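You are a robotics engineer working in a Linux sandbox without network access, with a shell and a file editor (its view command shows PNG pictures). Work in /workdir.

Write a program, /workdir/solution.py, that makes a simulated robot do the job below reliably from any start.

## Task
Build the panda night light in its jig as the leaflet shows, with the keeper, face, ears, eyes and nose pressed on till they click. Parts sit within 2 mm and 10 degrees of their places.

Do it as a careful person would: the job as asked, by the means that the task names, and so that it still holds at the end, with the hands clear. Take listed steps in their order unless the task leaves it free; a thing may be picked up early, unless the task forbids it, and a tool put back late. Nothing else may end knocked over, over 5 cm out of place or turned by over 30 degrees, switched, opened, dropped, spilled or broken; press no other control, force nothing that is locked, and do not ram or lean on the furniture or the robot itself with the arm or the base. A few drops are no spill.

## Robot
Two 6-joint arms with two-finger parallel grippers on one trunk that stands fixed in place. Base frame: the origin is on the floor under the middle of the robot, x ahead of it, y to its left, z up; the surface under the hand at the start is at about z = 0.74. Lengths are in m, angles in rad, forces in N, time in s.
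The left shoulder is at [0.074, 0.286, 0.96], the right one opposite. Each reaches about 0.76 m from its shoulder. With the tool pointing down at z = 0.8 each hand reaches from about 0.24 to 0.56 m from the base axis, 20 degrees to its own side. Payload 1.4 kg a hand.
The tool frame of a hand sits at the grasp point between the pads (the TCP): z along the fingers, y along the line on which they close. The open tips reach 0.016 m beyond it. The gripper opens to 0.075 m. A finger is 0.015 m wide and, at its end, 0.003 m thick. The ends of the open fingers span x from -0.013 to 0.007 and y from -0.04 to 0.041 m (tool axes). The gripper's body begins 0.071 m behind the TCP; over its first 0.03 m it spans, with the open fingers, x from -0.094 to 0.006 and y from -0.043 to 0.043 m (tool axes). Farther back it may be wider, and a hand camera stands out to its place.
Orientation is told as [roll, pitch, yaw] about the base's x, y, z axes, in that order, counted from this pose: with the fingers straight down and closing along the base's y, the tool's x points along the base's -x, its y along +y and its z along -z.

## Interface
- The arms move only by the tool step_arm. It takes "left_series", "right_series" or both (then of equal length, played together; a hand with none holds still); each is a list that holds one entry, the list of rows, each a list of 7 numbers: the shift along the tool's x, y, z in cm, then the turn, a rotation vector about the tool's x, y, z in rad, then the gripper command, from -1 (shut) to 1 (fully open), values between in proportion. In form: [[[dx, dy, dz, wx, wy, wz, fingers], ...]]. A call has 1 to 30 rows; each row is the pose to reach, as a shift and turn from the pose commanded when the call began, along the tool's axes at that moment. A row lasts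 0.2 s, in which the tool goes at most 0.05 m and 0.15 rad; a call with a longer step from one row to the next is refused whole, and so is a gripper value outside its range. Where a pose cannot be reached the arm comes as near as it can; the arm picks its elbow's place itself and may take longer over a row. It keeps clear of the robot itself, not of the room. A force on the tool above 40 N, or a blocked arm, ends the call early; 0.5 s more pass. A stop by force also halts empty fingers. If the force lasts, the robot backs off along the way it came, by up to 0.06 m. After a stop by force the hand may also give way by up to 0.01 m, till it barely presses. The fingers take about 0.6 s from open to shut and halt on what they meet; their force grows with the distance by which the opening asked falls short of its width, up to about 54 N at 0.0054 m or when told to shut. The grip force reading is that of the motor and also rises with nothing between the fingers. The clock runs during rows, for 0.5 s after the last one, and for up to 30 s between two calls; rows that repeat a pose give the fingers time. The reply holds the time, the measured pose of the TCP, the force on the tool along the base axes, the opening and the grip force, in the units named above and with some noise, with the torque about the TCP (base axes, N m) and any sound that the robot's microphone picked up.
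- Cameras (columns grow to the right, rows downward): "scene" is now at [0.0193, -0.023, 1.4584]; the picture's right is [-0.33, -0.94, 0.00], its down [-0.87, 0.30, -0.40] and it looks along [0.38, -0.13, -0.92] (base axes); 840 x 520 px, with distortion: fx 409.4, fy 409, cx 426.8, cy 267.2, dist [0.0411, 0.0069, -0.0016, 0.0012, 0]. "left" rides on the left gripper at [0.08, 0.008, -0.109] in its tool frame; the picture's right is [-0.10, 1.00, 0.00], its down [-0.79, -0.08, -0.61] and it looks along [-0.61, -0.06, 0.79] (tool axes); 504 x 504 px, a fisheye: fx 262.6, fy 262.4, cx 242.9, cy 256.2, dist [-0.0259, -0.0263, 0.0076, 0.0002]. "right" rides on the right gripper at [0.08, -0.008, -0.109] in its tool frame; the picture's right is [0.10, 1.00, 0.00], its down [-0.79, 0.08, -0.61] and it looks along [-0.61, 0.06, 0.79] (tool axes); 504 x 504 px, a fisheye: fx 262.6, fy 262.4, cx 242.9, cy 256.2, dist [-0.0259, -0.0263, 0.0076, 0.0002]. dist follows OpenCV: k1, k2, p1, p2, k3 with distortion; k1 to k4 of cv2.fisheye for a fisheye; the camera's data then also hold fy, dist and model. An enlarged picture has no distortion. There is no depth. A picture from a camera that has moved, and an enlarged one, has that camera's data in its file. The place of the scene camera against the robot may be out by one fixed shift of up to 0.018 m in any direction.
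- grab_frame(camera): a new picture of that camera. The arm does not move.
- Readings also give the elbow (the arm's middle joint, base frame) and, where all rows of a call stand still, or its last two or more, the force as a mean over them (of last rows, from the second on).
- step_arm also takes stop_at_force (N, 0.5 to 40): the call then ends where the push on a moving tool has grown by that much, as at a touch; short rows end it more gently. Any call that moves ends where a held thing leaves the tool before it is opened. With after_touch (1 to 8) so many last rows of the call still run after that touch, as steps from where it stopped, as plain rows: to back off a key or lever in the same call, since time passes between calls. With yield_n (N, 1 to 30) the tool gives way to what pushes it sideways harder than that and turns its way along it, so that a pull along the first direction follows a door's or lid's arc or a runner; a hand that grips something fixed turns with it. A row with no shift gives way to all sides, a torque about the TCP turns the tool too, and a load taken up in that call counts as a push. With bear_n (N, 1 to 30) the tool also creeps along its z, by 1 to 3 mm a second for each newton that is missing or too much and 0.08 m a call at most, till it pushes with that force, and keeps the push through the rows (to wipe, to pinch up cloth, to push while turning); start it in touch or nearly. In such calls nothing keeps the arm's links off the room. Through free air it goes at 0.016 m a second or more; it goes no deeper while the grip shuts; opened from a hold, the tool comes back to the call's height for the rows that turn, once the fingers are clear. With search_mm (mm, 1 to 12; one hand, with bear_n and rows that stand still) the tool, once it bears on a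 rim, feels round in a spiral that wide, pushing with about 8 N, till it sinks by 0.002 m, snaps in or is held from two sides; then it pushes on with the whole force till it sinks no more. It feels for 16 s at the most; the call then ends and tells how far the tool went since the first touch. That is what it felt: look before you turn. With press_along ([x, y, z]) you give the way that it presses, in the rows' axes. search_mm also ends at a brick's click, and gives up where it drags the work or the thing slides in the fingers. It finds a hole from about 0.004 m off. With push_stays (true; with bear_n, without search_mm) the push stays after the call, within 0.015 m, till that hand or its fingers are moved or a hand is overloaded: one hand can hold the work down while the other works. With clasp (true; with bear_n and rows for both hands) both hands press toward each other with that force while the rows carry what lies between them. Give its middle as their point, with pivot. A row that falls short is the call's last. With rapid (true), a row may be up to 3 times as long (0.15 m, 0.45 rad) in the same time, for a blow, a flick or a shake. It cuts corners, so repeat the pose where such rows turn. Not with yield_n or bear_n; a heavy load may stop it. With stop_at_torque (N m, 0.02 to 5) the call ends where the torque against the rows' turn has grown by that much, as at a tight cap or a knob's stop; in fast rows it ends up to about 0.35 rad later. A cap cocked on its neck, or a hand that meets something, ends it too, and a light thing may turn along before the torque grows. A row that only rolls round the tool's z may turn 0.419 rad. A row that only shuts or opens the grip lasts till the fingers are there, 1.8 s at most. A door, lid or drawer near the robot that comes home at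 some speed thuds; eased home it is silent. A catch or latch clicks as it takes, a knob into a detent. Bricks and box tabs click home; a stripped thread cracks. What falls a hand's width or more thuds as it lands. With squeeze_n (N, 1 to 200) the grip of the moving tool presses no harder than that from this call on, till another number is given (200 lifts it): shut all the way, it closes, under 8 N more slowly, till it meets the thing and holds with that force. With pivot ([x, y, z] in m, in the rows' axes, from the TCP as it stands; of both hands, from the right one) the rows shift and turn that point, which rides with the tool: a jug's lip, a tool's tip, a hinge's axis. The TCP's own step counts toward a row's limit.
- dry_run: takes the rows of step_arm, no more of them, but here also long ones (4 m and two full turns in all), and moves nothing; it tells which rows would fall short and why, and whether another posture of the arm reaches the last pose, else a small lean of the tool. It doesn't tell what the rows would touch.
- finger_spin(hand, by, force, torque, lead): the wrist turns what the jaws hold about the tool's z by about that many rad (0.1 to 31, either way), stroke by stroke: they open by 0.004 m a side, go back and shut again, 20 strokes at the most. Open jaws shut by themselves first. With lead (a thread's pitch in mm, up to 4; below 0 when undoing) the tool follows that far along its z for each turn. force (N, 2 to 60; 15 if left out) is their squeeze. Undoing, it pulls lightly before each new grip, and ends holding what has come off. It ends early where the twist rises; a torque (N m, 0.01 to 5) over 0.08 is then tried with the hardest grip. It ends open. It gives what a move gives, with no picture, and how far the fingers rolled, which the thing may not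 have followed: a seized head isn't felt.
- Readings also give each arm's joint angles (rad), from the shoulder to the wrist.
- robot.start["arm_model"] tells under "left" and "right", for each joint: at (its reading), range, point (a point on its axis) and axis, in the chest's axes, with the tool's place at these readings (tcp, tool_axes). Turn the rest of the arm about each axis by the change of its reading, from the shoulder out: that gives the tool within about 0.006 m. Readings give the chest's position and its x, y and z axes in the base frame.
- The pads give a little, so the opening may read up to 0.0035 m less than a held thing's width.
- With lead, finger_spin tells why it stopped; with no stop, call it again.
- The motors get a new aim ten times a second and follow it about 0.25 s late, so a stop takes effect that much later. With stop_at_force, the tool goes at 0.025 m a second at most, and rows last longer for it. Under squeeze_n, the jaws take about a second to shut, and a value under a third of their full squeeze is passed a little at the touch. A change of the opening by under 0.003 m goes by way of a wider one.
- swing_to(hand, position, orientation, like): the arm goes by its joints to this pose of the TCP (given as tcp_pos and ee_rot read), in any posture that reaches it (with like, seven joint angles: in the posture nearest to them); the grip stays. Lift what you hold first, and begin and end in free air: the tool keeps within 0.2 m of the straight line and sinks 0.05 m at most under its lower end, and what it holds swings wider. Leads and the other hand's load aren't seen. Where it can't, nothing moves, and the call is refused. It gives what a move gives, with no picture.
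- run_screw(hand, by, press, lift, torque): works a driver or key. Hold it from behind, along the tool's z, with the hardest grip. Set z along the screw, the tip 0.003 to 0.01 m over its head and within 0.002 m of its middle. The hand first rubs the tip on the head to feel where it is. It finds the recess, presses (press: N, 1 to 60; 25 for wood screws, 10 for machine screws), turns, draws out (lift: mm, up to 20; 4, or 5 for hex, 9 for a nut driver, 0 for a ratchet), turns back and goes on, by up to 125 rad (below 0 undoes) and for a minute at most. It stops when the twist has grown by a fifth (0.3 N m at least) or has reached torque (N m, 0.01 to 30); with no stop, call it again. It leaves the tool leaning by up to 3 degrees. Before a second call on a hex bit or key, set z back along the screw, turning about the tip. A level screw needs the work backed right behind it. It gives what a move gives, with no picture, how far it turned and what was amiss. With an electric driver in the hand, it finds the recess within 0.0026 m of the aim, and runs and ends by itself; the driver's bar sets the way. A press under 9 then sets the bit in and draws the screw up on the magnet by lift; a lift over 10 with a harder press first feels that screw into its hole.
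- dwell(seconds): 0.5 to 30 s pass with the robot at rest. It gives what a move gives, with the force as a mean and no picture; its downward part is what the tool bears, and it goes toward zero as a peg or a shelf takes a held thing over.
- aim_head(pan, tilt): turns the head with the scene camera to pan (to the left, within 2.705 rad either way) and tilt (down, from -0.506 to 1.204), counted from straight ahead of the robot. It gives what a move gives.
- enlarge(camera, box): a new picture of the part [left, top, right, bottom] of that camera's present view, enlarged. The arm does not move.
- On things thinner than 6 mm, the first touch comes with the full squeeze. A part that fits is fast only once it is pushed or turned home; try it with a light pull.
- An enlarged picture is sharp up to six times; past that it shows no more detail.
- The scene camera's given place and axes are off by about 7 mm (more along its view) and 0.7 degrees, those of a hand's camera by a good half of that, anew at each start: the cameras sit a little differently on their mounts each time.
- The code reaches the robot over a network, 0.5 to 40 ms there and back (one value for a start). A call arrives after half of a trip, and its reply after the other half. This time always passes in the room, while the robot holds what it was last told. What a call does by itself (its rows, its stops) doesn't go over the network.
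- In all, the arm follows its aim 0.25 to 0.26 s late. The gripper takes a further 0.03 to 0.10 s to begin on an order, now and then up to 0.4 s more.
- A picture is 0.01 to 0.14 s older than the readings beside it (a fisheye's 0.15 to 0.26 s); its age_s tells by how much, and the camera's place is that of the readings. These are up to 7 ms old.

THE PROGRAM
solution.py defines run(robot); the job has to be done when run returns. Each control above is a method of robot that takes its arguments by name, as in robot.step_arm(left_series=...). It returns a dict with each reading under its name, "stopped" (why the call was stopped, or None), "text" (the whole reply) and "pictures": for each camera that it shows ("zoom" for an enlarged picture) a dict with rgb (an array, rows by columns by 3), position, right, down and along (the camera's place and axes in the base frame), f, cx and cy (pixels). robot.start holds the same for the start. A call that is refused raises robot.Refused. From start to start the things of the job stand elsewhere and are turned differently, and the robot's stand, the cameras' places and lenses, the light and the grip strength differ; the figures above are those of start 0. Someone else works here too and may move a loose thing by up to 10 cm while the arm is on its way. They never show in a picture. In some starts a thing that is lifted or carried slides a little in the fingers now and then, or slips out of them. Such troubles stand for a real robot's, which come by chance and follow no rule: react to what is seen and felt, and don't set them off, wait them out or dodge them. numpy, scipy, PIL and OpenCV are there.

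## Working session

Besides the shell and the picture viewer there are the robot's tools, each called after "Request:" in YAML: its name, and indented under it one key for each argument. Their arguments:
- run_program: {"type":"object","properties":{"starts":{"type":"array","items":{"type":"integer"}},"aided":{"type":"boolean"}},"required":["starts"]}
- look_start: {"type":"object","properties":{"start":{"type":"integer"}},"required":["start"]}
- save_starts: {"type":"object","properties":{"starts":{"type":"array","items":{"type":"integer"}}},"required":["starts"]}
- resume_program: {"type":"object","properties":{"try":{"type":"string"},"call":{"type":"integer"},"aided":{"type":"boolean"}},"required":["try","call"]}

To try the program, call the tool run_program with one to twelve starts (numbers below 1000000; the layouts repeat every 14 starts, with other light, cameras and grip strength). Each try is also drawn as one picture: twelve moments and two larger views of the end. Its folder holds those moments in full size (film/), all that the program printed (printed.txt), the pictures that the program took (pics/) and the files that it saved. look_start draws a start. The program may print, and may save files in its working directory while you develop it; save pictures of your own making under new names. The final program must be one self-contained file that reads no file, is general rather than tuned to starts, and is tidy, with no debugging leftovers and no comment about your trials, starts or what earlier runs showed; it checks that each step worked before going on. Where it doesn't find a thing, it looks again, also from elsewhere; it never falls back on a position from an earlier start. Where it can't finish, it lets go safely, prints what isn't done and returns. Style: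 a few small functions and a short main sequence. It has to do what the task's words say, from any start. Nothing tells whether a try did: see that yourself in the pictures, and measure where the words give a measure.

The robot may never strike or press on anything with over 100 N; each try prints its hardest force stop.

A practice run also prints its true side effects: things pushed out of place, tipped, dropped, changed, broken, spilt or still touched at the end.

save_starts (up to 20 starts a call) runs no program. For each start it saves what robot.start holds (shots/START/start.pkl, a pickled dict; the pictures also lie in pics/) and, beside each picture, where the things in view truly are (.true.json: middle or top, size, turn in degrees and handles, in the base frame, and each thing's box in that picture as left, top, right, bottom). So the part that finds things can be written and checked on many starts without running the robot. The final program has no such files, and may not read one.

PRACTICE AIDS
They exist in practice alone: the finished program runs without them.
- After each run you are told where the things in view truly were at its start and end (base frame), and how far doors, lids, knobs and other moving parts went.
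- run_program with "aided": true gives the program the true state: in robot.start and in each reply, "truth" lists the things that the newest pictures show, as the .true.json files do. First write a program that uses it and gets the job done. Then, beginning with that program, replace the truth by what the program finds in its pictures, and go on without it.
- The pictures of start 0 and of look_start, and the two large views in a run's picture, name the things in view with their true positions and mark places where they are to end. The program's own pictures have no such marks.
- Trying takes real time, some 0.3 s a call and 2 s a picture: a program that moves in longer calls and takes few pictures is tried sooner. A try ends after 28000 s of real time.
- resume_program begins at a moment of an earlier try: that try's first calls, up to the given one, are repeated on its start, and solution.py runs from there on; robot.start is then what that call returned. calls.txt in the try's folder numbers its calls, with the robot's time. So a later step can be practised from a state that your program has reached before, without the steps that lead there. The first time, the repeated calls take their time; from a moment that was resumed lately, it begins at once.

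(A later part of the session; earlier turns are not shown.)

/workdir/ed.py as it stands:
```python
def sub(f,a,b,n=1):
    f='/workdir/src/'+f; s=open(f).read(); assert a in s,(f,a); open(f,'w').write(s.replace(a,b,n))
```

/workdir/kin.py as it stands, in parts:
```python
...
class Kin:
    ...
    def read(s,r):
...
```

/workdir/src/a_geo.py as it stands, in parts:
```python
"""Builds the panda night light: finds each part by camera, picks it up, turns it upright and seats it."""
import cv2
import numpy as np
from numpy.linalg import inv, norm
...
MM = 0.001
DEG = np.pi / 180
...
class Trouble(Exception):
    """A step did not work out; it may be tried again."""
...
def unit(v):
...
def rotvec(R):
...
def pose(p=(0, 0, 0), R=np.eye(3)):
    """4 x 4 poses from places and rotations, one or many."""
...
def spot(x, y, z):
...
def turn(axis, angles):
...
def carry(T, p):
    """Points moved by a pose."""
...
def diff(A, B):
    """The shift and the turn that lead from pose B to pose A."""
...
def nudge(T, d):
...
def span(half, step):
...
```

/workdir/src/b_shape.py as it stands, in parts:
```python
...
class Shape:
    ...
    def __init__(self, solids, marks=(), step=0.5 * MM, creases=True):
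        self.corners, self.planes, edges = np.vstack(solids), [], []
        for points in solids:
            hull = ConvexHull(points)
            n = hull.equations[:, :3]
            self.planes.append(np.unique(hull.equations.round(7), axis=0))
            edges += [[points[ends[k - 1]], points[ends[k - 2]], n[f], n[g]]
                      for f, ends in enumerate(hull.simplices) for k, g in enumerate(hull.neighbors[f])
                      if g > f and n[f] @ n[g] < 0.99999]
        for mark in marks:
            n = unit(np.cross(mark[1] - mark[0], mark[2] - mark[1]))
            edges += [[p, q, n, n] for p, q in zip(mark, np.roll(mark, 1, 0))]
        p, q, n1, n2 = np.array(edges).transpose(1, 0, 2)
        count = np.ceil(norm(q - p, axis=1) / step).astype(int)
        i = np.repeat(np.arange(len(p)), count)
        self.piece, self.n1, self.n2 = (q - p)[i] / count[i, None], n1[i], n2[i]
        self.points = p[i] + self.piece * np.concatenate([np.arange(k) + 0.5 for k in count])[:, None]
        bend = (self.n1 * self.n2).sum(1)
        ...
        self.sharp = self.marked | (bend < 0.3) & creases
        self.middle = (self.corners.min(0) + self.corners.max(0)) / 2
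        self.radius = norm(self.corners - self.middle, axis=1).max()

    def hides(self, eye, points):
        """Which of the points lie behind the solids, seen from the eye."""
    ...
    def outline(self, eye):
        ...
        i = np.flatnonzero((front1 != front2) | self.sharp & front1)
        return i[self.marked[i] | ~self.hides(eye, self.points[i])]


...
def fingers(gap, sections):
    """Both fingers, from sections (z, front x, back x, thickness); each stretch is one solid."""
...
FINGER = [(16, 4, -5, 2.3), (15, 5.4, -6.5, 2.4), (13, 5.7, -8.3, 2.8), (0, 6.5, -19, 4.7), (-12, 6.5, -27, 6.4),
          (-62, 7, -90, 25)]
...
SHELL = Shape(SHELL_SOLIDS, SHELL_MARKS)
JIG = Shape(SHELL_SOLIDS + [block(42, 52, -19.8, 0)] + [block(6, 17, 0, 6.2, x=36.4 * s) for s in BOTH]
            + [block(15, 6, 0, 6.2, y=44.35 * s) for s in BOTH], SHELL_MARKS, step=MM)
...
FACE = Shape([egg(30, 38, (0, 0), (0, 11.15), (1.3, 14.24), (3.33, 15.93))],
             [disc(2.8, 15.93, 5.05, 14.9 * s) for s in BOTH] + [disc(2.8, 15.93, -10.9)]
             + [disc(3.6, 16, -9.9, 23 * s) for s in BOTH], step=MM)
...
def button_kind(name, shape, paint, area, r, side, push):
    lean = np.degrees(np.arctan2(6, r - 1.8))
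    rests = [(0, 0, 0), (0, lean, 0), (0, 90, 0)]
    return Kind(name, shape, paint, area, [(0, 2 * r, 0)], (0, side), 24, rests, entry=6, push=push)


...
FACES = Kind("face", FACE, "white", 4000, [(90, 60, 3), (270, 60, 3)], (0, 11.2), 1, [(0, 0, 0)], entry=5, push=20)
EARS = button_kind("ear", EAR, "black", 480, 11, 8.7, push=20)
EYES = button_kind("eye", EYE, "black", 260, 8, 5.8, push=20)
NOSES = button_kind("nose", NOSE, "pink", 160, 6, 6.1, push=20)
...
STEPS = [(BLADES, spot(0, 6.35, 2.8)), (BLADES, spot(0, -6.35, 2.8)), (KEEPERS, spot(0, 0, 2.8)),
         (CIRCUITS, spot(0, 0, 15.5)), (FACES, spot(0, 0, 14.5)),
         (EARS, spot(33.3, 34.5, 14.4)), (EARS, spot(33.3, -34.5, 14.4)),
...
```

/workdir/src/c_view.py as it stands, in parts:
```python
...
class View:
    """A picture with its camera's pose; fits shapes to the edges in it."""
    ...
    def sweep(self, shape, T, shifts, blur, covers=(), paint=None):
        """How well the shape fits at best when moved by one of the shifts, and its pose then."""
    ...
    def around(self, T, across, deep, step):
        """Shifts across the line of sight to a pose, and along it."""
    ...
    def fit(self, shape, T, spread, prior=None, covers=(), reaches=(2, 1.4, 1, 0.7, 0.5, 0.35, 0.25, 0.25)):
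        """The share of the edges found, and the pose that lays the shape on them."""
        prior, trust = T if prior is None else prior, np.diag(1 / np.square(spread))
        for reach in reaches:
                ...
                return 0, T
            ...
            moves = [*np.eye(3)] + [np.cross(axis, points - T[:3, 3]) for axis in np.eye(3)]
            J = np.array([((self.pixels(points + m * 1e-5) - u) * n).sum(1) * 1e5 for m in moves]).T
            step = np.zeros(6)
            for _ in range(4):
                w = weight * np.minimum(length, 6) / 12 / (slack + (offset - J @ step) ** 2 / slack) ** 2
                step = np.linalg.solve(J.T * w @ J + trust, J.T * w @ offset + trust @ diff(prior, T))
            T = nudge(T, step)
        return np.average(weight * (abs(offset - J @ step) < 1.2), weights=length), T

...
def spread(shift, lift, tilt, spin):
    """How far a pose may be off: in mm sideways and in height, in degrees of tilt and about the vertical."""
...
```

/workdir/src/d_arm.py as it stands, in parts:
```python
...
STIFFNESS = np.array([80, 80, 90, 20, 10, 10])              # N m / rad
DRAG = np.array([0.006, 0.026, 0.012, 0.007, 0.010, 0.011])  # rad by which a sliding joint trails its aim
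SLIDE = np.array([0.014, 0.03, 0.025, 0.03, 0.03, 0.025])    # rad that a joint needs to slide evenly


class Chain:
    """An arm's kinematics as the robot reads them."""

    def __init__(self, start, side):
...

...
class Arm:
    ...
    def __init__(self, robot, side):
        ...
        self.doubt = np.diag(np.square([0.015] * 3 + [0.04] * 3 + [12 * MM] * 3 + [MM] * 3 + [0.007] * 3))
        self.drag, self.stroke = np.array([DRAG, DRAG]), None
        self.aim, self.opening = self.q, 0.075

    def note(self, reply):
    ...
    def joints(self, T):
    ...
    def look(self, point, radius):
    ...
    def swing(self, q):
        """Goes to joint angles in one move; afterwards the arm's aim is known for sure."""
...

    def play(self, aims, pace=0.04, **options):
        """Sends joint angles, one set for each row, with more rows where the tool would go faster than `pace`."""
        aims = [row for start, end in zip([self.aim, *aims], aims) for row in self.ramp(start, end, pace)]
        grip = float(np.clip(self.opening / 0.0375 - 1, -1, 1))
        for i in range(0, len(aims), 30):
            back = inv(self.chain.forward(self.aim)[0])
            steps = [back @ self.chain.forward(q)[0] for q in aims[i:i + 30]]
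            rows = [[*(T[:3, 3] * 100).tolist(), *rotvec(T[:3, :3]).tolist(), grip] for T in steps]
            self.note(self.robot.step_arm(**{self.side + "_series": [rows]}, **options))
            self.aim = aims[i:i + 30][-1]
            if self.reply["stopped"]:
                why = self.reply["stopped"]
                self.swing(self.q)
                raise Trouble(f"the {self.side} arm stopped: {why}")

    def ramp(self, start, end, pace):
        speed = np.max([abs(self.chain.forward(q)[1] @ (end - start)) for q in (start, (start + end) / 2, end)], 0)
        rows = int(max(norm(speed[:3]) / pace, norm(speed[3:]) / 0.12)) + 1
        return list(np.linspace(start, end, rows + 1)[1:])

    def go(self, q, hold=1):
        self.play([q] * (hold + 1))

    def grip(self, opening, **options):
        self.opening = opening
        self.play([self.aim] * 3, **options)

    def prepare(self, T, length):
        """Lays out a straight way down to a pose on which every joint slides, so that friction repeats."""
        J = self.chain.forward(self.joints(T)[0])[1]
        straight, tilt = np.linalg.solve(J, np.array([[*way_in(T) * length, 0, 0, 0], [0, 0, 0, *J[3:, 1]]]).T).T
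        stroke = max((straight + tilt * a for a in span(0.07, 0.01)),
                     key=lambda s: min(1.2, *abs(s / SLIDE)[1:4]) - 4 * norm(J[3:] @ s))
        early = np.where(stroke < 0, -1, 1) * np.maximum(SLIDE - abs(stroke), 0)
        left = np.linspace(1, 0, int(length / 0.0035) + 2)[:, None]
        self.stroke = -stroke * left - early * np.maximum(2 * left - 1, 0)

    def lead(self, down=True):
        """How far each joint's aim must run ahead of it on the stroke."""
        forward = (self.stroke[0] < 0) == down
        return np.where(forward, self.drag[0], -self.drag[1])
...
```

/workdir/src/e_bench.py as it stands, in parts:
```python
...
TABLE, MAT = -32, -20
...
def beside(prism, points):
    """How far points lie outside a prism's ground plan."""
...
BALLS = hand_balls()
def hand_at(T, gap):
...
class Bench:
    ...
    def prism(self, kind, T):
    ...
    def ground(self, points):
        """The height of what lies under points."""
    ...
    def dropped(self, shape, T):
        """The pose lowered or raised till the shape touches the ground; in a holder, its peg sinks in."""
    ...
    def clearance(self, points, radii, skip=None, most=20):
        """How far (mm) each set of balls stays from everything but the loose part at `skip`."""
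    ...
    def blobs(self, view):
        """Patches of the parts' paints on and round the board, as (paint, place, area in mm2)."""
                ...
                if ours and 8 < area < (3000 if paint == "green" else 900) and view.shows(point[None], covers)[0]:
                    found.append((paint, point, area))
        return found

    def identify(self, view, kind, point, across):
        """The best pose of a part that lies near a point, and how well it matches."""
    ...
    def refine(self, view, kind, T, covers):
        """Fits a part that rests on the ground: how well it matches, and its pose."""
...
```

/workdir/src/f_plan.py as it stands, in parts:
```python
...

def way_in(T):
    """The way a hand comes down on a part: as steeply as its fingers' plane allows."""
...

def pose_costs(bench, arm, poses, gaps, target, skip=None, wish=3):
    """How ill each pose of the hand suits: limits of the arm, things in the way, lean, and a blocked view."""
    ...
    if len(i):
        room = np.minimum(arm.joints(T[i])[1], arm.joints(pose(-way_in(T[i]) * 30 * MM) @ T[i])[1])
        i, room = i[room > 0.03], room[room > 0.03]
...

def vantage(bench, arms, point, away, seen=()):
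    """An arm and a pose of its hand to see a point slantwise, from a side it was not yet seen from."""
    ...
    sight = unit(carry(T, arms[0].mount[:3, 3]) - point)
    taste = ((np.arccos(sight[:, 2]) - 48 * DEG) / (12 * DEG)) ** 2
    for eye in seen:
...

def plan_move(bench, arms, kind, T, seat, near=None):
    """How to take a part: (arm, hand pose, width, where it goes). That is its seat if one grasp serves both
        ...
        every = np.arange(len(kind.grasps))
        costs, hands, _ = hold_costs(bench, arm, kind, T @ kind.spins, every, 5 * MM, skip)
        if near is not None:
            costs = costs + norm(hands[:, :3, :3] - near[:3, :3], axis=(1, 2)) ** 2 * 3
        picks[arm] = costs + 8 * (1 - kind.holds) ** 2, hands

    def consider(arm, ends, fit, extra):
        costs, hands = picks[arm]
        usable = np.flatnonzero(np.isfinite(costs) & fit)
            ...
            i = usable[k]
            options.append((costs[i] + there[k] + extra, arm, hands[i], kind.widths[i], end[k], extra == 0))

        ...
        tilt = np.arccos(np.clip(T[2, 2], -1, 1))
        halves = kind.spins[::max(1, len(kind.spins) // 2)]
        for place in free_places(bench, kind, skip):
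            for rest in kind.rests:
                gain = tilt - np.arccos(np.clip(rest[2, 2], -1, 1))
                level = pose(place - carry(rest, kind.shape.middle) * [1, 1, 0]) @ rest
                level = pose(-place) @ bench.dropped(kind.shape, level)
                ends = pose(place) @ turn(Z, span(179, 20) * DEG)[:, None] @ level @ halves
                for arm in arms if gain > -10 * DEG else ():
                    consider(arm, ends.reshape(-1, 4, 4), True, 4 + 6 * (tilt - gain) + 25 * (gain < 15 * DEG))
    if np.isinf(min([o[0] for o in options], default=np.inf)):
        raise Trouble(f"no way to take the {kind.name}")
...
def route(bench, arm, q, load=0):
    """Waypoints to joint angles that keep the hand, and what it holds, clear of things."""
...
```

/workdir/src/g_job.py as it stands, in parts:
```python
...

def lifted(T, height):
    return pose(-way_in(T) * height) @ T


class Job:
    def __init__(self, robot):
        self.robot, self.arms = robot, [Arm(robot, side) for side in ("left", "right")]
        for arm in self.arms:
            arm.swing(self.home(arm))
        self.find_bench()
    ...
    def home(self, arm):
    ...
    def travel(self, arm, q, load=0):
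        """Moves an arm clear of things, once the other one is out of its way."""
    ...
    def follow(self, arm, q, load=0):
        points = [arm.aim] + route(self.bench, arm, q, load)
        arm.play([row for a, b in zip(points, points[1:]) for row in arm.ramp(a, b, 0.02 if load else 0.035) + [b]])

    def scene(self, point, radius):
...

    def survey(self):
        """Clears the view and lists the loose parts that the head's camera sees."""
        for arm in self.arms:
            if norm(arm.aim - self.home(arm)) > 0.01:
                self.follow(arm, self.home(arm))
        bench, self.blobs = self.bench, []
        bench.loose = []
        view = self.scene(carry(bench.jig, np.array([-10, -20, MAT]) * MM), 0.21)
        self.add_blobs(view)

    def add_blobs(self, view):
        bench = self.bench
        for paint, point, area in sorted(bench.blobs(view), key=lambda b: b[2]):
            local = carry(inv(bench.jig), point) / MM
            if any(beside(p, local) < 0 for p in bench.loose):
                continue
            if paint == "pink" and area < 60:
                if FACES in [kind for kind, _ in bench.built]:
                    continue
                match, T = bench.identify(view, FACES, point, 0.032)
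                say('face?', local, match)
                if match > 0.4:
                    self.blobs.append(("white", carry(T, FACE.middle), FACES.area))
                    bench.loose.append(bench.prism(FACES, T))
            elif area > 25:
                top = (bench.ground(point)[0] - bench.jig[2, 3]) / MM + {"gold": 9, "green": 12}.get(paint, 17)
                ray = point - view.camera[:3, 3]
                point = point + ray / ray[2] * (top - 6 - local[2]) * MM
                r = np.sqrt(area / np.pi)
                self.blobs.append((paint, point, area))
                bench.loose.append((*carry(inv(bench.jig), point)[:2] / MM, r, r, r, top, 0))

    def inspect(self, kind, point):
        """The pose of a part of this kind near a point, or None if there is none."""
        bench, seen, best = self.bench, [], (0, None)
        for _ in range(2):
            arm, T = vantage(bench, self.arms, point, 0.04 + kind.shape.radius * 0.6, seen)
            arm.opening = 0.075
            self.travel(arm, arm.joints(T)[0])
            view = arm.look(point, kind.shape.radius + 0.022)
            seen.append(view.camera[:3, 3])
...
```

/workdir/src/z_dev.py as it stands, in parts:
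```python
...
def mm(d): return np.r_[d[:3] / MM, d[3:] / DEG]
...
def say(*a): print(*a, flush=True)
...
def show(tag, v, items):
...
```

View /workdir/m.png

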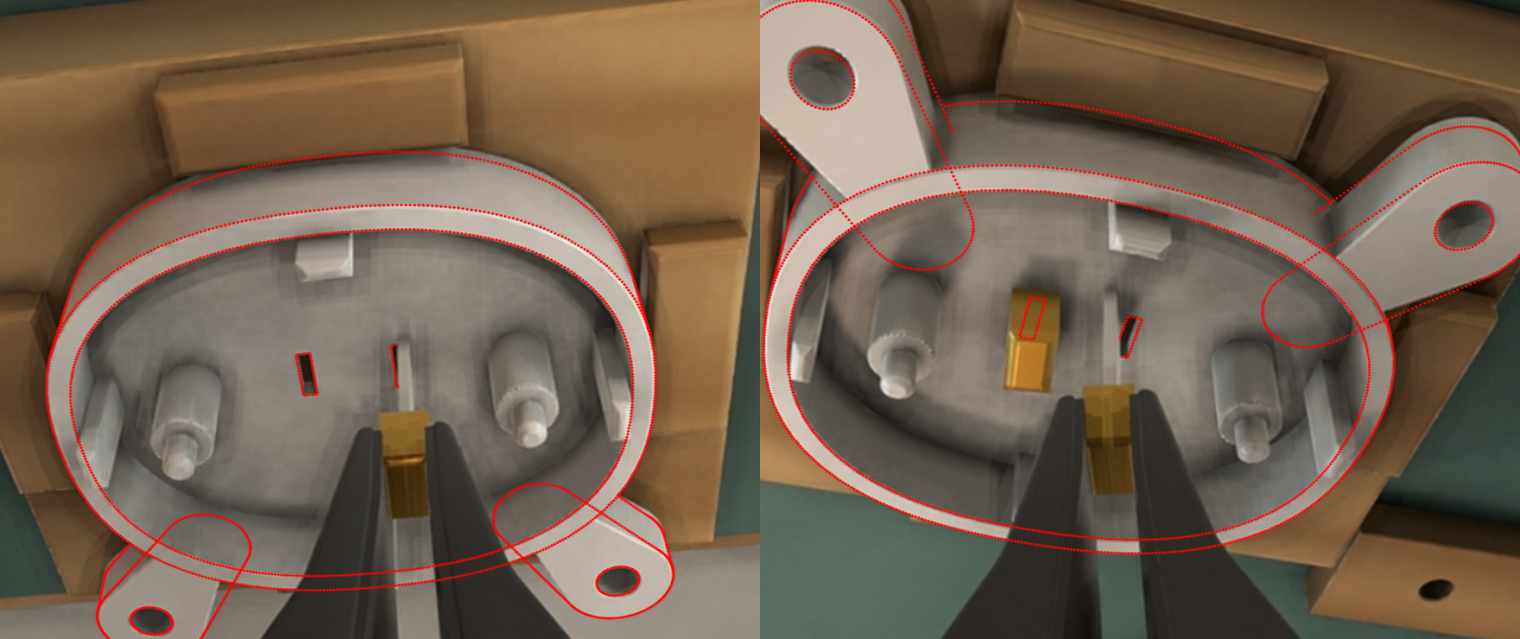

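```bash
cd /workdir && python3 - <<'E'
from ed import sub
sub('a_geo.py','import cv2\n','from collections import namedtuple\n\nimport cv2\n')
sub('b_shape.py','''        self.middle = (self''','''        self.buried = np.any([(self.points @ h[:, :3].T + h[:, 3]).max(1) < -0.05 * MM for h in self.planes], 0)
        self.middle = (self''')
sub('b_shape.py','''        return i[self.marked[i] | ~self.hides(eye, self.points[i])]''','''        return i[self.marked[i] | ~(self.buried[i] | self.hides(eye, self.points[i]))]''')
sub('b_shape.py','(0, lean, 0), (0, 90, 0)]','(0, lean, 0), (0, 90, 0), (0, 180, 0)]')
sub('c_view.py','''np.diag(1 / np.square(spread))''','''np.diag(1 / np.square([*spread, 0.15 * MM / shape.radius]))''')
sub('c_view.py','''            J = np.array([((self''','''            moves.append(points - points.mean(0))  # the shape's size is not known exactly either
            J = np.array([((self''')
sub('c_view.py','step = np.zeros(6)','step = np.zeros(7)')
sub('c_view.py','trust @ diff(prior, T))','trust @ [*diff(prior, T), 0])')
sub('c_view.py','T = nudge(T, step)','T = nudge(T, step[:6])')
# arm
sub('d_arm.py','[0.006, 0.026, 0.012, 0.007, 0.010, 0.011]','[0.007, 0.026, 0.016, 0.012, 0.010, 0.010]')
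sub('d_arm.py','[0.014, 0.03, 0.025, 0.03, 0.03, 0.025]','[0.01, 0.03, 0.025, 0.03, 0.02, 0.02]')
s=open('src/d_arm.py').read()
s=s[:s.index('    def play(self')]+'''    def play(self, aims, pace=0.04, **options):
        """Sends joint angles, one set for each row, with more rows where the tool would go faster than `pace`."""
        aims = np.clip(aims, self.chain.range[:, 0] + 0.015, self.chain.range[:, 1] - 0.015)
        aims = [row for start, end in zip([self.aim, *aims], aims) for row in self.ramp(start, end, pace)]
        grip = float(np.clip(self.opening / 0.0375 - 1, -1, 1))
        for i in range(0, len(aims), 30):
            back = inv(self.chain.forward(self.aim)[0])
            steps = [back @ self.chain.forward(q)[0] for q in aims[i:i + 30]]
            rows = [[*(T[:3, 3] * 100).tolist(), *rotvec(T[:3, :3]).tolist(), grip] for T in steps]
            self.note(self.robot.step_arm(**{self.side + "_series": [rows]}, **options))
            self.aim, why = aims[i:i + 30][-1], self.reply["stopped"]
            if why or "out of reach" in self.reply["text"]:
                self.swing(self.q if why else self.aim)
            if why:
                raise Trouble(f"the {self.side} arm stopped: {why}")

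    def ramp(self, start, end, pace):
        speed = np.max([abs(self.chain.forward(q)[1] @ (end - start)) for q in (start, (start + end) / 2, end)], 0)
        rows = int(max(norm(speed[:3]) / pace, norm(speed[3:]) / 0.12)) + 1
        return np.linspace(start, end, rows + 1)[1:]

    def grip(self, opening, **options):
        self.opening = opening
        self.play([self.aim] * (3 if opening else 5), **options)

    def prepare(self, T):
        """Lays out a straight way down to a pose on which every joint slides, so that friction repeats."""
        J = self.chain.forward(self.joints(T)[0])[1]
        straight, tilt = np.linalg.solve(J, np.array([[*way_in(T) * STROKE, 0, 0, 0], [0, 0, 0, *J[3:, 1]]]).T).T
        stroke = max((straight + tilt * a for a in span(0.07, 0.01)),
                     key=lambda s: min(1.2, *abs(s / SLIDE)[1:4]) - 4 * norm(J[3:] @ s))
        early = np.where(stroke < 0, -1, 1) * np.maximum(SLIDE - abs(stroke), 0)
        left = np.linspace(1, 0, 9)[:, None] ** 1.3
        self.stroke, self.strokes = -stroke * left - early * np.maximum(2 * left - 1, 0), 0

    def lead(self, down=True):
        """How far each joint's aim must run ahead of it on the stroke."""
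        forward = (self.stroke[0] < 0) == down
        return np.where(forward, self.drag[0], -self.drag[1])

    def descend(self, T, free=True):
        """Comes down the stroke to a pose, and returns what is left to it; in free air, learns from that."""
        q = self.joints(T)[0]
        top = q + self.stroke[0] + self.lead(down=False)
        self.play([top, top, top, *(q + self.stroke[1:] + self.lead()), q + self.lead()], 0.02)
        if free:
            self.strokes += 1
            for way, sign in enumerate((1, -1)):
                self.drag[way] += sign * (sign * self.stroke[0] < 0) * (q - self.q) / min(self.strokes, 2.5)
            self.drag = np.clip(self.drag, DRAG - 0.03, DRAG + 0.03)
        say('    down', mm(diff(T, self.tool())), ((q - self.q) * 1e3).round())
        return diff(T, self.tool())

    def hover(self, T, within):
        """Comes down to a pose in free air till it is met."""
        return any(norm(self.descend(T)[:3]) < within for _ in range(4))

    def slide(self, T, pace=0.005):
        """Goes straight to a near pose."""
        step = self.joints(T)[0] - self.q
        lead = np.clip(3 * step, -DRAG, DRAG)
        self.play([self.q + lead + step * k for k in np.linspace(0, 1, int(norm(diff(T, self.tool())[:3]) / pace) + 2)])

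    def rise(self, height):
        self.slide(lifted(self.tool(), height))

    def press(self, force):
        """Bears down on what the hand touches; the joints' springs give the force."""
        bend = self.chain.forward(self.q)[1][2] * -force / STIFFNESS
        self.play([self.q + bend + np.clip(bend, -DRAG, DRAG)] * 2, 0.008)


'''
s=s.replace('''

class Chain''','''STROKE = 0.02


def way_in(T):
    """The way a hand comes down on a part: as steeply as its fingers' plane allows."""
    closing = T[..., :3, 1]
    return unit(closing * closing[..., 2:] - Z)


def lifted(T, height):
    return pose(-way_in(T) * height) @ T


class Chain''',1).replace("self.drag, self.stroke = np.array([DRAG, DRAG]), None","self.drag, self.stroke, self.strokes = np.array([DRAG, DRAG]), None, 0")
open('src/d_arm.py','w').write(s)
# plan
s=open('src/f_plan.py').read()
a=s.index('def way_in'); b=s.index('def pose_costs')
s=s[:a]+'Move = namedtuple("Move", "cost arm part hand width end final")\n\n\n'+s[b:]
open('src/f_plan.py','w').write(s)
sub('f_plan.py','pose(-way_in(T[i]) * 30 * MM) @ T[i]','lifted(T[i], 30 * MM)')
sub('f_plan.py','costs, hands, _ = hold_costs','costs, hands, parts = hold_costs')
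sub('f_plan.py','** 2, hands\n','** 2, hands, parts\n')
sub('f_plan.py','costs, hands = picks[arm]','costs, hands, parts = picks[arm]')
sub('f_plan.py','options.append((costs[i] + there[k] + extra, arm, hands[i], kind.widths[i], end[k], extra == 0))','options.append(Move(costs[i] + there[k] + extra, arm, parts[i], hands[i], kind.widths[i], end[k], not extra))')
sub('f_plan.py','''        if near is not None:
            costs = costs + norm(hands[:, :3, :3] - near[:3, :3], axis=(1, 2)) ** 2 * 3
''','''        for hand in failed:
            costs = costs + 4 * np.exp(-4 * norm(hands[:, :3, :3] - hand[:3, :3], axis=(1, 2)) ** 2)
''')
sub('f_plan.py','near=None','failed=()')

s=open('src/g_job.py').read()
s=s.replace('''def lifted(T, height):
    return pose(-way_in(T) * height) @ T


''','''LOOKOUTS = [(-150, -20), (60, -30), (-150, -220), (-150, 170), (40, -220), (60, 190), (-60, -90), (-60, 70)]


''')
s=s.replace('''        points = [arm.aim] + route(self.bench, arm, q, load)
        arm.play([row for a, b in zip(points, points[1:]) for row in arm.ramp(a, b, 0.02 if load else 0.035) + [b]])
''','''        arm.play(np.repeat(route(self.bench, arm, q, load), 2, axis=0), 0.025 if load else 0.04)

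    def park(self):
        for arm in self.arms:
            if norm(arm.aim - self.home(arm)) > 0.01:
                self.follow(arm, self.home(arm))
''')
s=s[:s.index('    def survey(self)')]+'''    def survey(self):
        """Clears the view and lists the loose parts that the head's camera sees."""
        self.park()
        self.bench.loose = []
        return self.sightings(self.scene(carry(self.bench.jig, np.array([-10, -20, MAT]) * MM), 0.21))

    def scan(self, place):
        """Lists more loose parts, which a hand's camera sees round a place."""
        point = carry(self.bench.jig, np.array([*place, MAT]) * MM)
        arm, T = vantage(self.bench, self.arms, point, 0.11, slant=25)
        arm.opening = 0.075
        self.travel(arm, arm.joints(T)[0])
        view = arm.look(point, 0.17)
        show('scan', view, [(JIG, self.bench.jig)])
        return self.sightings(view)

    def sightings(self, view):
        """Notes the parts in a view that are not known yet; returns them as (paint, place, area)."""
        bench, found = self.bench, []
        for paint, point, area in sorted(bench.blobs(view), key=lambda b: b[2]):
            local = carry(inv(bench.jig), point) / MM
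            if any(beside(p, local) < 3 for p in bench.loose):
                continue
            if paint == "pink" and area < 60:
                if FACES not in [kind for kind, _ in bench.built]:
                    match, T = bench.identify(view, FACES, point, 0.032)
                    if match > 0.45:
                        found.append(("white", carry(T, FACE.middle), FACES.area))
                        bench.loose.append(bench.prism(FACES, T))
            elif area > 25:
                top = (bench.ground(point)[0] - bench.jig[2, 3]) / MM + {"gold": 9, "green": 12}.get(paint, 17)
                found.append((paint, point, area))
                bench.loose.append((*local[:2], *[np.sqrt(area / np.pi)] * 3, top, 0))
        say('seen', *[f"{p}{(carry(inv(bench.jig), q)[:2] / MM).round().astype(int).tolist()}{a}" for p, q, a in found])
        return found

    def inspect(self, kind, point):
        """The pose of a part of this kind near a point, or None if there is none."""
        bench, seen, best = self.bench, [], (0.4, None)
        for _ in range(2):
            arm, T = vantage(bench, self.arms, point, 0.04 + kind.shape.radius * 0.6, seen)
            arm.opening = 0.075
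            self.travel(arm, arm.joints(T)[0])
            view = arm.look(point, kind.shape.radius + 0.022)
            seen.append(view.camera[:3, 3])
            fits = {k: bench.identify(view, k, point, 0.014) for k in ([EARS, EYES] if kind.paint == "black" else [kind])}
            winner = max(fits, key=lambda k: fits[k][0])
            match, T = fits[winner]
            say('inspect', arm.side, winner.name, np.array([f[0] for f in fits.values()]), (inv(bench.jig) @ T)[:3, 3] / MM, 'tilt', round(np.arccos(T[2, 2]) / DEG)); show('inspect', view, [(winner.shape, T, bench.covers())])
            if match > 0.5:
                return T if winner is kind else None
            if winner is kind and match > best[0]:
                best = match, T
        return best[1]

    def find(self, kind):
        """Looks for a part with the head's camera, then with the hands' cameras from all round."""
        for place in [None, *LOOKOUTS]:
            found = [s for s in (self.scan(place) if place else self.survey()) if s[0] == kind.paint]
            for _, point, _ in sorted(found, key=lambda s: abs(np.log(s[2] / kind.area))):
                T = self.inspect(kind, point)
                if T is not None:
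                    return T
        raise Trouble(f"the {kind.name} is not to be found")

    # ------------------------------------------------------------ handling

    def pick(self, kind, move):
        """Takes a part; returns its pose in the hand."""
        bench, arm, T, hand = self.bench, move.arm, move.part, move.hand
        middle = carry(T, kind.shape.middle)
        gaps = np.minimum(move.width + np.array([16, 12, 9, 7, 5]) * MM, 0.075)
        clear = bench.clearance(hand_at(np.array([hand] * 5), gaps), BALLS[:, 3], middle)
        arm.opening = gaps[np.argmax(np.minimum(clear, (gaps - move.width) / 2 / MM))]
        above = carry(T, kind.shape.corners)[:, 2].max() - carry(hand, Z * 0.016)[2] + 7 * MM
        arm.prepare(hand)
        self.travel(arm, arm.joints(lifted(hand, above + STROKE))[0])
        arm.hover(lifted(hand, above), 1.2 * MM)
        view = arm.look(middle, kind.shape.radius + 0.016)
        near = view.sweep(kind.shape, T, view.around(T, 7 * MM, 0, 0.7 * MM), MM, bench.covers(), kind.paint)[1]
        match, now = bench.refine(view, kind, near, bench.covers())
        say('  pick', round(match, 2), mm(diff(now, T)), arm.opening); show('pick', view, [(kind.shape, now, bench.covers())])
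        if match < 0.35 or norm(diff(now, T)[3:]) > 12 * DEG:
            raise Trouble(f"the {kind.name} is not where it was")
        hand = now @ inv(T) @ hand
        for _ in range(4):
            left = arm.descend(hand, free=False)
            if norm(left[:3]) < 1.8 * MM:
                break
            arm.rise(above)
            arm.descend(lifted(hand, above))
        else:
            raise Trouble(f"the fingers do not get round the {kind.name}")
        held = inv(hand) @ now
        held[[0, 2], 3] = (inv(arm.tool()) @ now)[[0, 2], 3]
        arm.play([arm.q])
        arm.grip(0, squeeze_n=30)
        self.held = arm, kind, held
        arm.rise(0.025)
        say('  gap', arm.gap, move.width, arm.reply[arm.side + '_gripper_force'])
        self.check_grip(move)
        return held

    def check_grip(self, move):
        if not -4 * MM < move.arm.gap - move.width < 2 * MM:
            raise Trouble("the part is not firmly between the fingers")

    def sight(self, move, kind, held):
        """Looks at the held part over the work: its pose in the hand, its seat, and the way to the camera."""
        bench, arm = self.bench, move.arm
        self.check_grip(move)
        view = arm.look((move.end[:3, 3] + carry(bench.jig, Z * 0.02)) / 2, 0.06 if kind is FACES else 0.05)
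        tool, covers = arm.tool(), [(built.shape, T) for built, T in bench.built]
        close = View(view.picture, arm.mount, [(fingers(arm.gap + MM, FINGER), np.eye(4))])
        give = np.array([0.8 * MM, 0.5 * MM, 0.8 * MM, 0.7 * DEG, 3 * DEG, 0.7 * DEG])
        T = close.sweep(kind.shape, held, close.around(held, 4 * MM, 0, 0.3 * MM), 0.6 * MM, paint=kind.paint)[1]
        grasped, new = close.fit(kind.shape, T, give, held, reaches=(1, 0.7, 0.5, 0.35, 0.25, 0.2))
        covers.append((kind.shape, tool @ new))
        T = view.sweep(JIG, bench.jig, view.around(bench.jig, 7 * MM, 0, 0.7 * MM), 1.2 * MM, covers)[1]
        share, jig = view.fit(JIG, T, spread(3, 3, 1, 1), covers=covers)
        shape, place, covers = (FACE, FACE_SEAT, covers[-1:]) if kind in (EYES, NOSES) else (SHELL, np.eye(4), covers)
        share2, T = view.fit(shape, jig @ place, spread(1, 0.5, 0.3, 1), covers=covers, reaches=(1, 0.7, 0.5, 0.35, 0.25))
        seat = T @ inv(place) @ inv(bench.jig) @ move.end
        say('  sight', np.array([grasped, share, share2]), 'held', mm(diff(new, held)), 'seat', mm(diff(seat, move.end))[:3], 'part', mm(diff(tool @ new, seat)), arm.reply[arm.side + '_contact_force'][2])
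        show('sight', view, [(kind.shape, tool @ new), (shape, T, covers)])
        if share < 0.3:
            raise Trouble("the jig is not to be seen from the hand")
        return new, seat, unit(view.camera[:3, 3] - (tool @ new)[:3, 3])

    def insert(self, kind, move, held):
        """Sets the held part into its seat; after a miss, what the touch showed corrects the aim."""
        arm, seat = move.arm, move.end

        def hand(height):
            return pose(Z * height) @ seat @ inv(held)

        arm.prepare(hand(kind.entry))
        self.travel(arm, arm.joints(hand(kind.entry + 0.005 + STROKE))[0], kind.shape.radius + 4 * MM)
        for _ in range(8):
            arm.hover(hand(kind.entry + 0.005), MM)
            held, seat, _ = self.sight(move, kind, held)
            left = arm.descend(hand(max(kind.entry - 0.007, -0.001)), free=False)
            if kind.entry > 0.007 and left[2] > -3.5 * MM:
                arm.slide(hand(-0.002))
            arm.press(4)
            held, there, ray = self.sight(move, kind, held)
            height = diff(arm.tool() @ held, there)[2]
            if height < kind.entry - 1.5 * MM and self.press_home(arm, kind, height):
                self.sight(move, kind, held)
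                return self.release(move)
            if abs(height - kind.entry) < 2.5 * MM:
                held = inv(arm.tool()) @ pose(ray / ray[2] * (kind.entry - height) * 0.7) @ arm.tool() @ held
            self.held = arm, kind, held
            arm.rise(kind.entry - height + 0.008)
        raise Trouble(f"the {kind.name} does not go in")

    def press_home(self, arm, kind, height):
        if kind.push < 5:
            return height < 3.5 * MM
        for force in (10, 15, 20, 26, 32):
            if arm.clicks > self.clicks:
                break
            arm.press(force)
            say('  press', force, arm.tool()[:3, 3] / MM, arm.reply[arm.side + '_contact_force'])
        return arm.clicks > self.clicks

    def release(self, move):
        arm = move.arm
        arm.play([arm.q] * 2)
        arm.grip(min(move.width + 3.5 * MM, 0.075))
        self.held = None
        arm.rise(0.025)

    def set_down(self, kind, move, held):
        arm, hand = move.arm, move.end @ inv(held)
        arm.prepare(hand)
        self.travel(arm, arm.joints(lifted(hand, 0.007 + STROKE))[0], kind.shape.radius + 4 * MM)
        arm.hover(lifted(hand, 0.007), 1.2 * MM)
        self.check_grip(move)
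        arm.descend(lifted(hand, -0.002), free=False)
        self.release(move)

    def recover(self, move):
        """After a trouble: lays down what the hand still holds, and lifts the hand clear."""
        arm = move.arm
        arm.rise(0.025)
        if self.held and arm.gap > 0.001:
            _, kind, held = self.held
            self.set_down(kind, plan_drop(self.bench, arm, kind, held, arm.gap + MM), held)
        self.held = None

    def install(self, kind, place):
        """Brings a part to its seat, by way of the mat where it has to be turned upright."""
        T, failed = None, []
        for _ in range(8):
            move = None
            try:
                T = self.find(kind) if T is None else T
                move = plan_move(self.bench, self.arms, kind, T, self.bench.jig @ place, failed)
                say('PLAN', kind.name, round(move.cost, 1), move.arm.side, move.final, 'lean', np.arccos(-np.array([move.hand[2, 2], (move.end @ inv(move.part) @ move.hand)[2, 2]])) / DEG, 'grip', (inv(move.hand) @ move.part)[:3, 3] / MM, move.width, 'endtilt', round(np.arccos(move.end[2, 2]) / DEG), 't', move.arm.reply['time'])
                self.clicks = move.arm.clicks
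                held = self.pick(kind, move)
                if move.final:
                    self.insert(kind, move, held)
                    return self.bench.built.append((kind, move.end))
                self.set_down(kind, move, held)
                T = self.inspect(kind, carry(move.end, kind.shape.middle))
            except Trouble as trouble:
                say('TROUBLE', trouble)
                T = None
                if move:
                    failed.append(move.hand)
                    self.recover(move)
                if len(failed) > 2 or not move: raise
        raise Trouble(f"the {kind.name} is not in")


'''
s=s.replace("        for arm in self.arms:\n            arm.swing(self.home(arm))","        self.held, self.clicks = None, 0\n        for arm in self.arms:\n            arm.swing(self.home(arm))")
open('src/g_job.py','w').write(s)
sub('b_shape.py','STEPS = ','FACE_SEAT = spot(0, 0, 14.5)\nSTEPS = ')
sub('b_shape.py','(FACES, spot(0, 0, 14.5))','(FACES, FACE_SEAT)')
sub('f_plan.py','away, seen=()):','away, seen=(), slant=48):')
sub('f_plan.py','- 48 * DEG)','- slant * DEG)')
sub('e_bench.py','''                    found.append((paint, point, area))
''','''                    ray = view.camera[:3, 3] - point
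                    line = point + np.arange(45, -12, -1)[:, None] * MM * ray / ray[2]
                    found.append((paint, line[np.argmax(line[:, 2] < self.ground(line) + 7 * MM)], area))
''')
sub('f_plan.py','''def plan_move(''','''def resting(bench, kind, place, rest):
    """Poses of a part that rests at a place in one way, turned all round."""
    level = pose(-place) @ bench.dropped(kind.shape, pose(place - carry(rest, kind.shape.middle) * [1, 1, 0]) @ rest)
    halves = kind.spins[::max(1, len(kind.spins) // 2)]
    return (pose(place) @ turn(Z, span(179, 20) * DEG)[:, None] @ level @ halves).reshape(-1, 4, 4)


def plan_drop(bench, arm, kind, held, width):
    """Where to lay down what a hand holds."""
    away = carry(bench.jig, Z)
    ends = np.concatenate([resting(bench, kind, place, rest)
                           for place in free_places(bench, kind, away) for rest in kind.rests])
    costs = pose_costs(bench, arm, ends @ inv(held), width + 4 * MM, ends[:, :3, 3].mean(0)) - 3 * ends[:, 2, 2]
    return Move(costs.min(), arm, None, None, width, ends[costs.argmin()], False)


def plan_move(''')
s=open('src/f_plan.py').read()
a=s.index('        halves = kind.spins[::max(1, len(kind.spins) // 2)]\n        for place'); b=s.index('    if np.isinf(min([o[0]')
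s=s[:a]+'''        for place in free_places(bench, kind, skip):
            for rest in kind.rests:
                gain = tilt - np.arccos(np.clip(rest[2, 2], -1, 1))
                for arm in arms if gain > -10 * DEG else ():
                    extra = 4 + 6 * (tilt - gain) + 25 * (gain < 15 * DEG)
                    consider(arm, resting(bench, kind, place, rest), True, extra)
'''+s[b:]
open('src/f_plan.py','w').write(s)
E
sed -i 's/^NSTEP = .*/NSTEP = 10/' src/x_run.py; ./build.sh src/z_dev.py src/x_run.py; python3 -m pyflakes solution.py 2>&1 | head; cat t8.py | head -40
```

```text
python3.13: No module named pyflakes
from t7 import *
class R: pass
r=R(); r.start=pickle.load(open('shots/5/start.pkl','rb')); arms=[Arm(r,s) for s in('left','right')]
for st in map(int,sys.argv[1:]):
    d,D,B=setup(st); print('---',st,B.jig[:2,3])
    j=Job.__new__(Job); j.bench=B; j.blobs=[]; t=time.time(); j.add_blobs(View(d['zooms'][0],D@camera_pose(d['zooms'][0]))); print(time.time()-t,len(j.blobs))
    t=time.time(); a,T=vantage(B,arms,B.jig[:3,3],.06); print('vantage',time.time()-t,a.side)
    for kind,place in STEPS[1:]:
        if kind is BLADES: Ts=[B.jig@spot(10,96,-.6)]
        elif kind is CIRCUITS: Ts=[B.jig@spot(-70,130,-12)]
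        else:
            ts={tuple(np.round(t['centre'],2)):t for t in d['truth'] if t['name'].endswith(kind.name) and 'outlet' not in t['name']}
            Ts=[]
            for t in ts.values():
                Rm=turn(Z,(t['yaw']+90)*DEG)@turn(Y,t['tilt']*DEG); Ts.append(pose(t['centre']-carry(Rm,kind.shape.middle))@Rm)
            Ts=Ts[:1] if place[1,3]>=0 else Ts[1:2]
        for T in Ts:
            for k in range(4):
                t=time.time()
                try: cost,arm,hand,width,end,final=plan_move(B,arms,kind,T,B.jig@place)
                except Trouble as e: print(e); break
                print(f"{kind.name:8.8s} tilt {np.arccos(np.clip(T[2,2],-1,1))/DEG:3.0f} cost {cost:4.1f} {arm.side:5s} w{width*1e3:.0f} lean {np.arccos(-hand[2,2]*.99999)/DEG:2.0f} {np.arccos(-(end@inv(T)@hand)[2,2]*.99999)/DEG:2.0f} {'' if final else end[:2,3]} {time.time()-t:.1f}s")
                if final: break
                T=end
        B.built.append((kind,B.jig@place))
```

Request:
run_program:
  starts: [5,9,8]
  aided: true

```text
start 5: the program ran to its end; ended at 293 s after 120 calls; force stops 0; side effects: none; picture: runs/020_start5/film.png
truly, at the start (base frame, m): green circuit board middle [0.365, 0.075, 0.766], turned -90.0 degrees; flat mains blade middle [0.445, 0.041, 0.766], turned -90.0 degrees; orange pin keeper middle [0.287, 0.139, 0.746], turned 95.0 degrees; white panda face middle [0.451, -0.164, 0.76], turned -105.0 degrees; black panda ear middle [0.273, -0.201, 0.748], turned 39.0 degrees; black panda ear middle [0.391, 0.139, 0.761], turned -179.0 degrees; panda eye middle [0.372, 0.023, 0.759], turned 180.0 degrees; panda eye middle [0.32, -0.204, 0.759], turned 38.0 degrees; pink panda nose middle [0.308, -0.248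, 0.759], turned -148.0 degrees; night light back shell middle [0.441, -0.055, 0.783], turned -90.0 degrees; night light work board middle [0.4, -0.055, 0.759], turned -90.0 degrees; round white bulb middle [0.357, 0.245, 0.791], turned -90.0 degrees; pink outlet face middle [0.39, -0.365, 0.758], turned -90.0 degrees; pink outlet face middle [0.327, -0.43, 0.758], turned -90.0 degrees; black shade ring middle [0.36, 0.345, 0.758], turned -90.0 degrees; enamel lamp shade middle [0.475, 0.265, 0.763], turned -90.0 degrees
truly, at the end (base frame, m): green circuit board middle [0.365, 0.075, 0.766], turned -90.0 degrees; flat mains blade middle [0.435, -0.048, 0.77], turned -88.0 degrees; flat mains blade middle [0.435, -0.061, 0.77], turned -89.0 degrees; orange pin keeper middle [0.287, 0.139, 0.746], turned 95.0 degrees; white panda face middle [0.451, -0.164, 0.76], turned -105.0 degrees; black panda ear middle [0.273, -0.201, 0.748], turned 39.0 degrees; black panda ear middle [0.391, 0.139, 0.761], turned -179.0 degrees; panda eye middle [0.372, 0.023, 0.759], turned 180.0 degrees; panda eye middle [0.32, -0.204, 0.759], turned 38.0 degrees; pink panda nose middle [0.308, -0.248, 0.759], turned -148.0 degrees; round white bulb middle [0.357, 0.245, 0.791], turned -90.0 degrees; black shade ring middle [0.36, 0.345, 0.758], turned -90.0 degrees; enamel lamp shade middle [0.475, 0.265, 0.763], turned -90.0 degrees; night light work board middle [0.4, -0.055, 0.759], turned -90.0 degrees; night light back shell middle [0.441, -0.054, 0.783], turned -88.0 degrees; pink outlet face middle [0.327, -0.43, 0.758], turned -90.0 degrees
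  ~~~~~~~~~~~^^^^^^^^^^^^^
  File "solution.py", line 1165, in install
    move = plan_move(self.bench, self.arms, kind, T, self.bench.jig @ place, failed)
  File "solution.py", line 850, in plan_move
    raise Trouble(f"no way to take the {kind.name}")
<run_path>.Trouble: no way to take the keeper

start 9: the program ran to its end; ended at 329 s after 132 calls; force stops 0; side effects: none; picture: runs/020_start9/film.png
truly, at the start (base frame, m): green circuit board middle [0.265, 0.125, 0.766], turned -90.0 degrees; flat mains blade middle [0.345, 0.129, 0.766], turned -90.0 degrees; flat mains blade middle [0.345, 0.091, 0.766], turned -90.0 degrees; orange pin keeper middle [0.391, 0.036, 0.758], turned 3.0 degrees; white panda face middle [0.214, -0.183, 0.76], turned 84.0 degrees; black panda ear middle [0.412, -0.088, 0.748], turned 127.0 degrees; black panda ear middle [0.338, -0.181, 0.761], turned -32.0 degrees; panda eye middle [0.364, -0.086, 0.759], turned 115.0 degrees; panda eye middle [0.205, 0.107, 0.759], turned 77.0 degrees; pink panda nose middle [0.282, -0.034, 0.759], turned 72.0 degrees; night light back shell middle [0.341, -0.005, 0.783], turned -90.0 degrees; night light work board middle [0.3, -0.005, 0.759], turned -90.0 degrees; round white bulb middle [0.257, 0.295, 0.791], turned -90.0 degrees; pink outlet face middle [0.29, -0.315, 0.758], turned -90.0 degrees; enamel lamp shade middle [0.375, 0.315, 0.763], turned -90.0 degrees; brass contact strip middle [0.35, -0.35, 0.761], turned -90.0 degrees
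truly, at the end (base frame, m): green circuit board middle [0.265, 0.125, 0.766], turned -90.0 degrees; flat mains blade middle [0.343, 0.153, 0.755], turned 152.0 degrees; orange pin keeper middle [0.391, 0.036, 0.758], turned 3.0 degrees; white panda face middle [0.214, -0.183, 0.76], turned 84.0 degrees; black panda ear middle [0.412, -0.088, 0.748], turned 127.0 degrees; black panda ear middle [0.338, -0.181, 0.761], turned -32.0 degrees; panda eye middle [0.364, -0.086, 0.759], turned 115.0 degrees; panda eye middle [0.205, 0.107, 0.759], turned 77.0 degrees; pink panda nose middle [0.282, -0.034, 0.759], turned 72.0 degrees; round white bulb middle [0.257, 0.295, 0.791], turned -90.0 degrees; enamel lamp shade middle [0.375, 0.315, 0.763], turned -90.0 degrees; night light back shell middle [0.341, -0.005, 0.783], turned -90.0 degrees; night light work board middle [0.3, -0.005, 0.759], turned -90.0 degrees; black shade ring middle [0.26, 0.395, 0.758], turned -90.0 degrees; pink outlet face middle [0.227, -0.38, 0.758], turned -90.0 degrees; pink outlet face middle [0.29, -0.38, 0.758], turned -90.0 degrees
solution.py:1166: RuntimeWarning: invalid value encountered in arccos
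  say('PLAN', kind.name, round(move.cost, 1), move.arm.side, move.final, 'lean', np.arccos(-np.array([move.hand[2, 2], (move.end @ inv(move.part) @ move.hand)[2, 2]])) / DEG, 'grip', (inv(move.hand) @ move.part)[:3, 3] / MM, move.width, 'endtilt', round(np.arccos(move.end[2, 2]) / DEG), 't', move.arm.reply['time'])
tall(kind, place)
    ~~~~~~~~~~~^^^^^^^^^^^^^
  File "solution.py", line 1170, in install
    self.insert(kind, move, held)
    ~~~~~~~~~~~^^^^^^^^^^^^^^^^^^
  File "solution.py", line 1121, in insert
    raise Trouble(f"the {kind.name} does not go in")
<run_path>.Trouble: the blade does not go in

start 8: the program ran to its end; ended at 642 s after 215 calls; force stops 0; side effects: panda back was pushed out of place; panda back is still touched; picture: runs/020_start8/film.png
truly, at the start (base frame, m): green circuit board middle [0.315, 0.075, 0.766], turned -90.0 degrees; flat mains blade middle [0.395, 0.079, 0.766], turned -90.0 degrees; flat mains blade middle [0.395, 0.041, 0.766], turned -90.0 degrees; orange pin keeper middle [0.471, 0.157, 0.746], turned 12.0 degrees; white panda face middle [0.292, -0.022, 0.76], turned -143.0 degrees; black panda ear middle [0.239, -0.272, 0.748], turned -32.0 degrees; black panda ear middle [0.417, -0.174, 0.761], turned -66.0 degrees; panda eye middle [0.368, -0.237, 0.759], turned -60.0 degrees; panda eye middle [0.463, -0.06, 0.747], turned -104.0 degrees; pink panda nose middle [0.416, 0.139, 0.759], turned -49.0 degrees; black shade ring middle [0.31, 0.345, 0.758], turned -90.0 degrees; night light back shell middle [0.391, -0.055, 0.783], turned -90.0 degrees; shaded lamp work board middle [0.375, 0.46, 0.757], turned -90.0 degrees; night light work board middle [0.35, -0.055, 0.759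], turned -90.0 degrees; lamp plinth middle [0.425, 0.46, 0.769], turned -90.0 degrees; round white bulb middle [0.307, 0.245, 0.791], turned -90.0 degrees
truly, at the end (base frame, m): green circuit board middle [0.315, 0.075, 0.766], turned -90.0 degrees; flat mains blade middle [0.196, 0.416, 0.993], turned -94.0 degrees; flat mains blade middle [0.195, 0.403, 0.993], turned -94.0 degrees; orange pin keeper middle [0.196, 0.409, 1.004], turned 86.0 degrees; white panda face middle [0.292, -0.022, 0.76], turned -143.0 degrees; black panda ear middle [0.239, -0.272, 0.748], turned -32.0 degrees; black panda ear middle [0.417, -0.174, 0.761], turned -66.0 degrees; panda eye middle [0.368, -0.237, 0.759], turned -60.0 degrees; panda eye middle [0.463, -0.06, 0.747], turned -104.0 degrees; pink panda nose middle [0.416, 0.139, 0.759], turned -49.0 degrees; night light back shell middle [0.202, 0.408, 1.005], turned -94.0 degrees; pink outlet face middle [0.34, -0.365, 0.758], turned -90.0 degrees; night light work board middle [0.35, -0.055, 0.759], turned -90.0 degrees; pink outlet face middle [0.277, -0.43, 0.758], turned -90.0 degrees; pink outlet face middle [0.34, -0.43, 0.758], turned -90.0 degrees; brass contact strip middle [0.4, -0.4, 0.761], turned -90.0 degrees
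e 1211, in run
    job.install(kind, place)
    ~~~~~~~~~~~^^^^^^^^^^^^^
  File "solution.py", line 1168, in install
    held = self.pick(kind, move)
  File "solution.py", line 1050, in pick
    raise Trouble(f"the {kind.name} is not where it was")
<run_path>.Trouble: the keeper is not where it was
```

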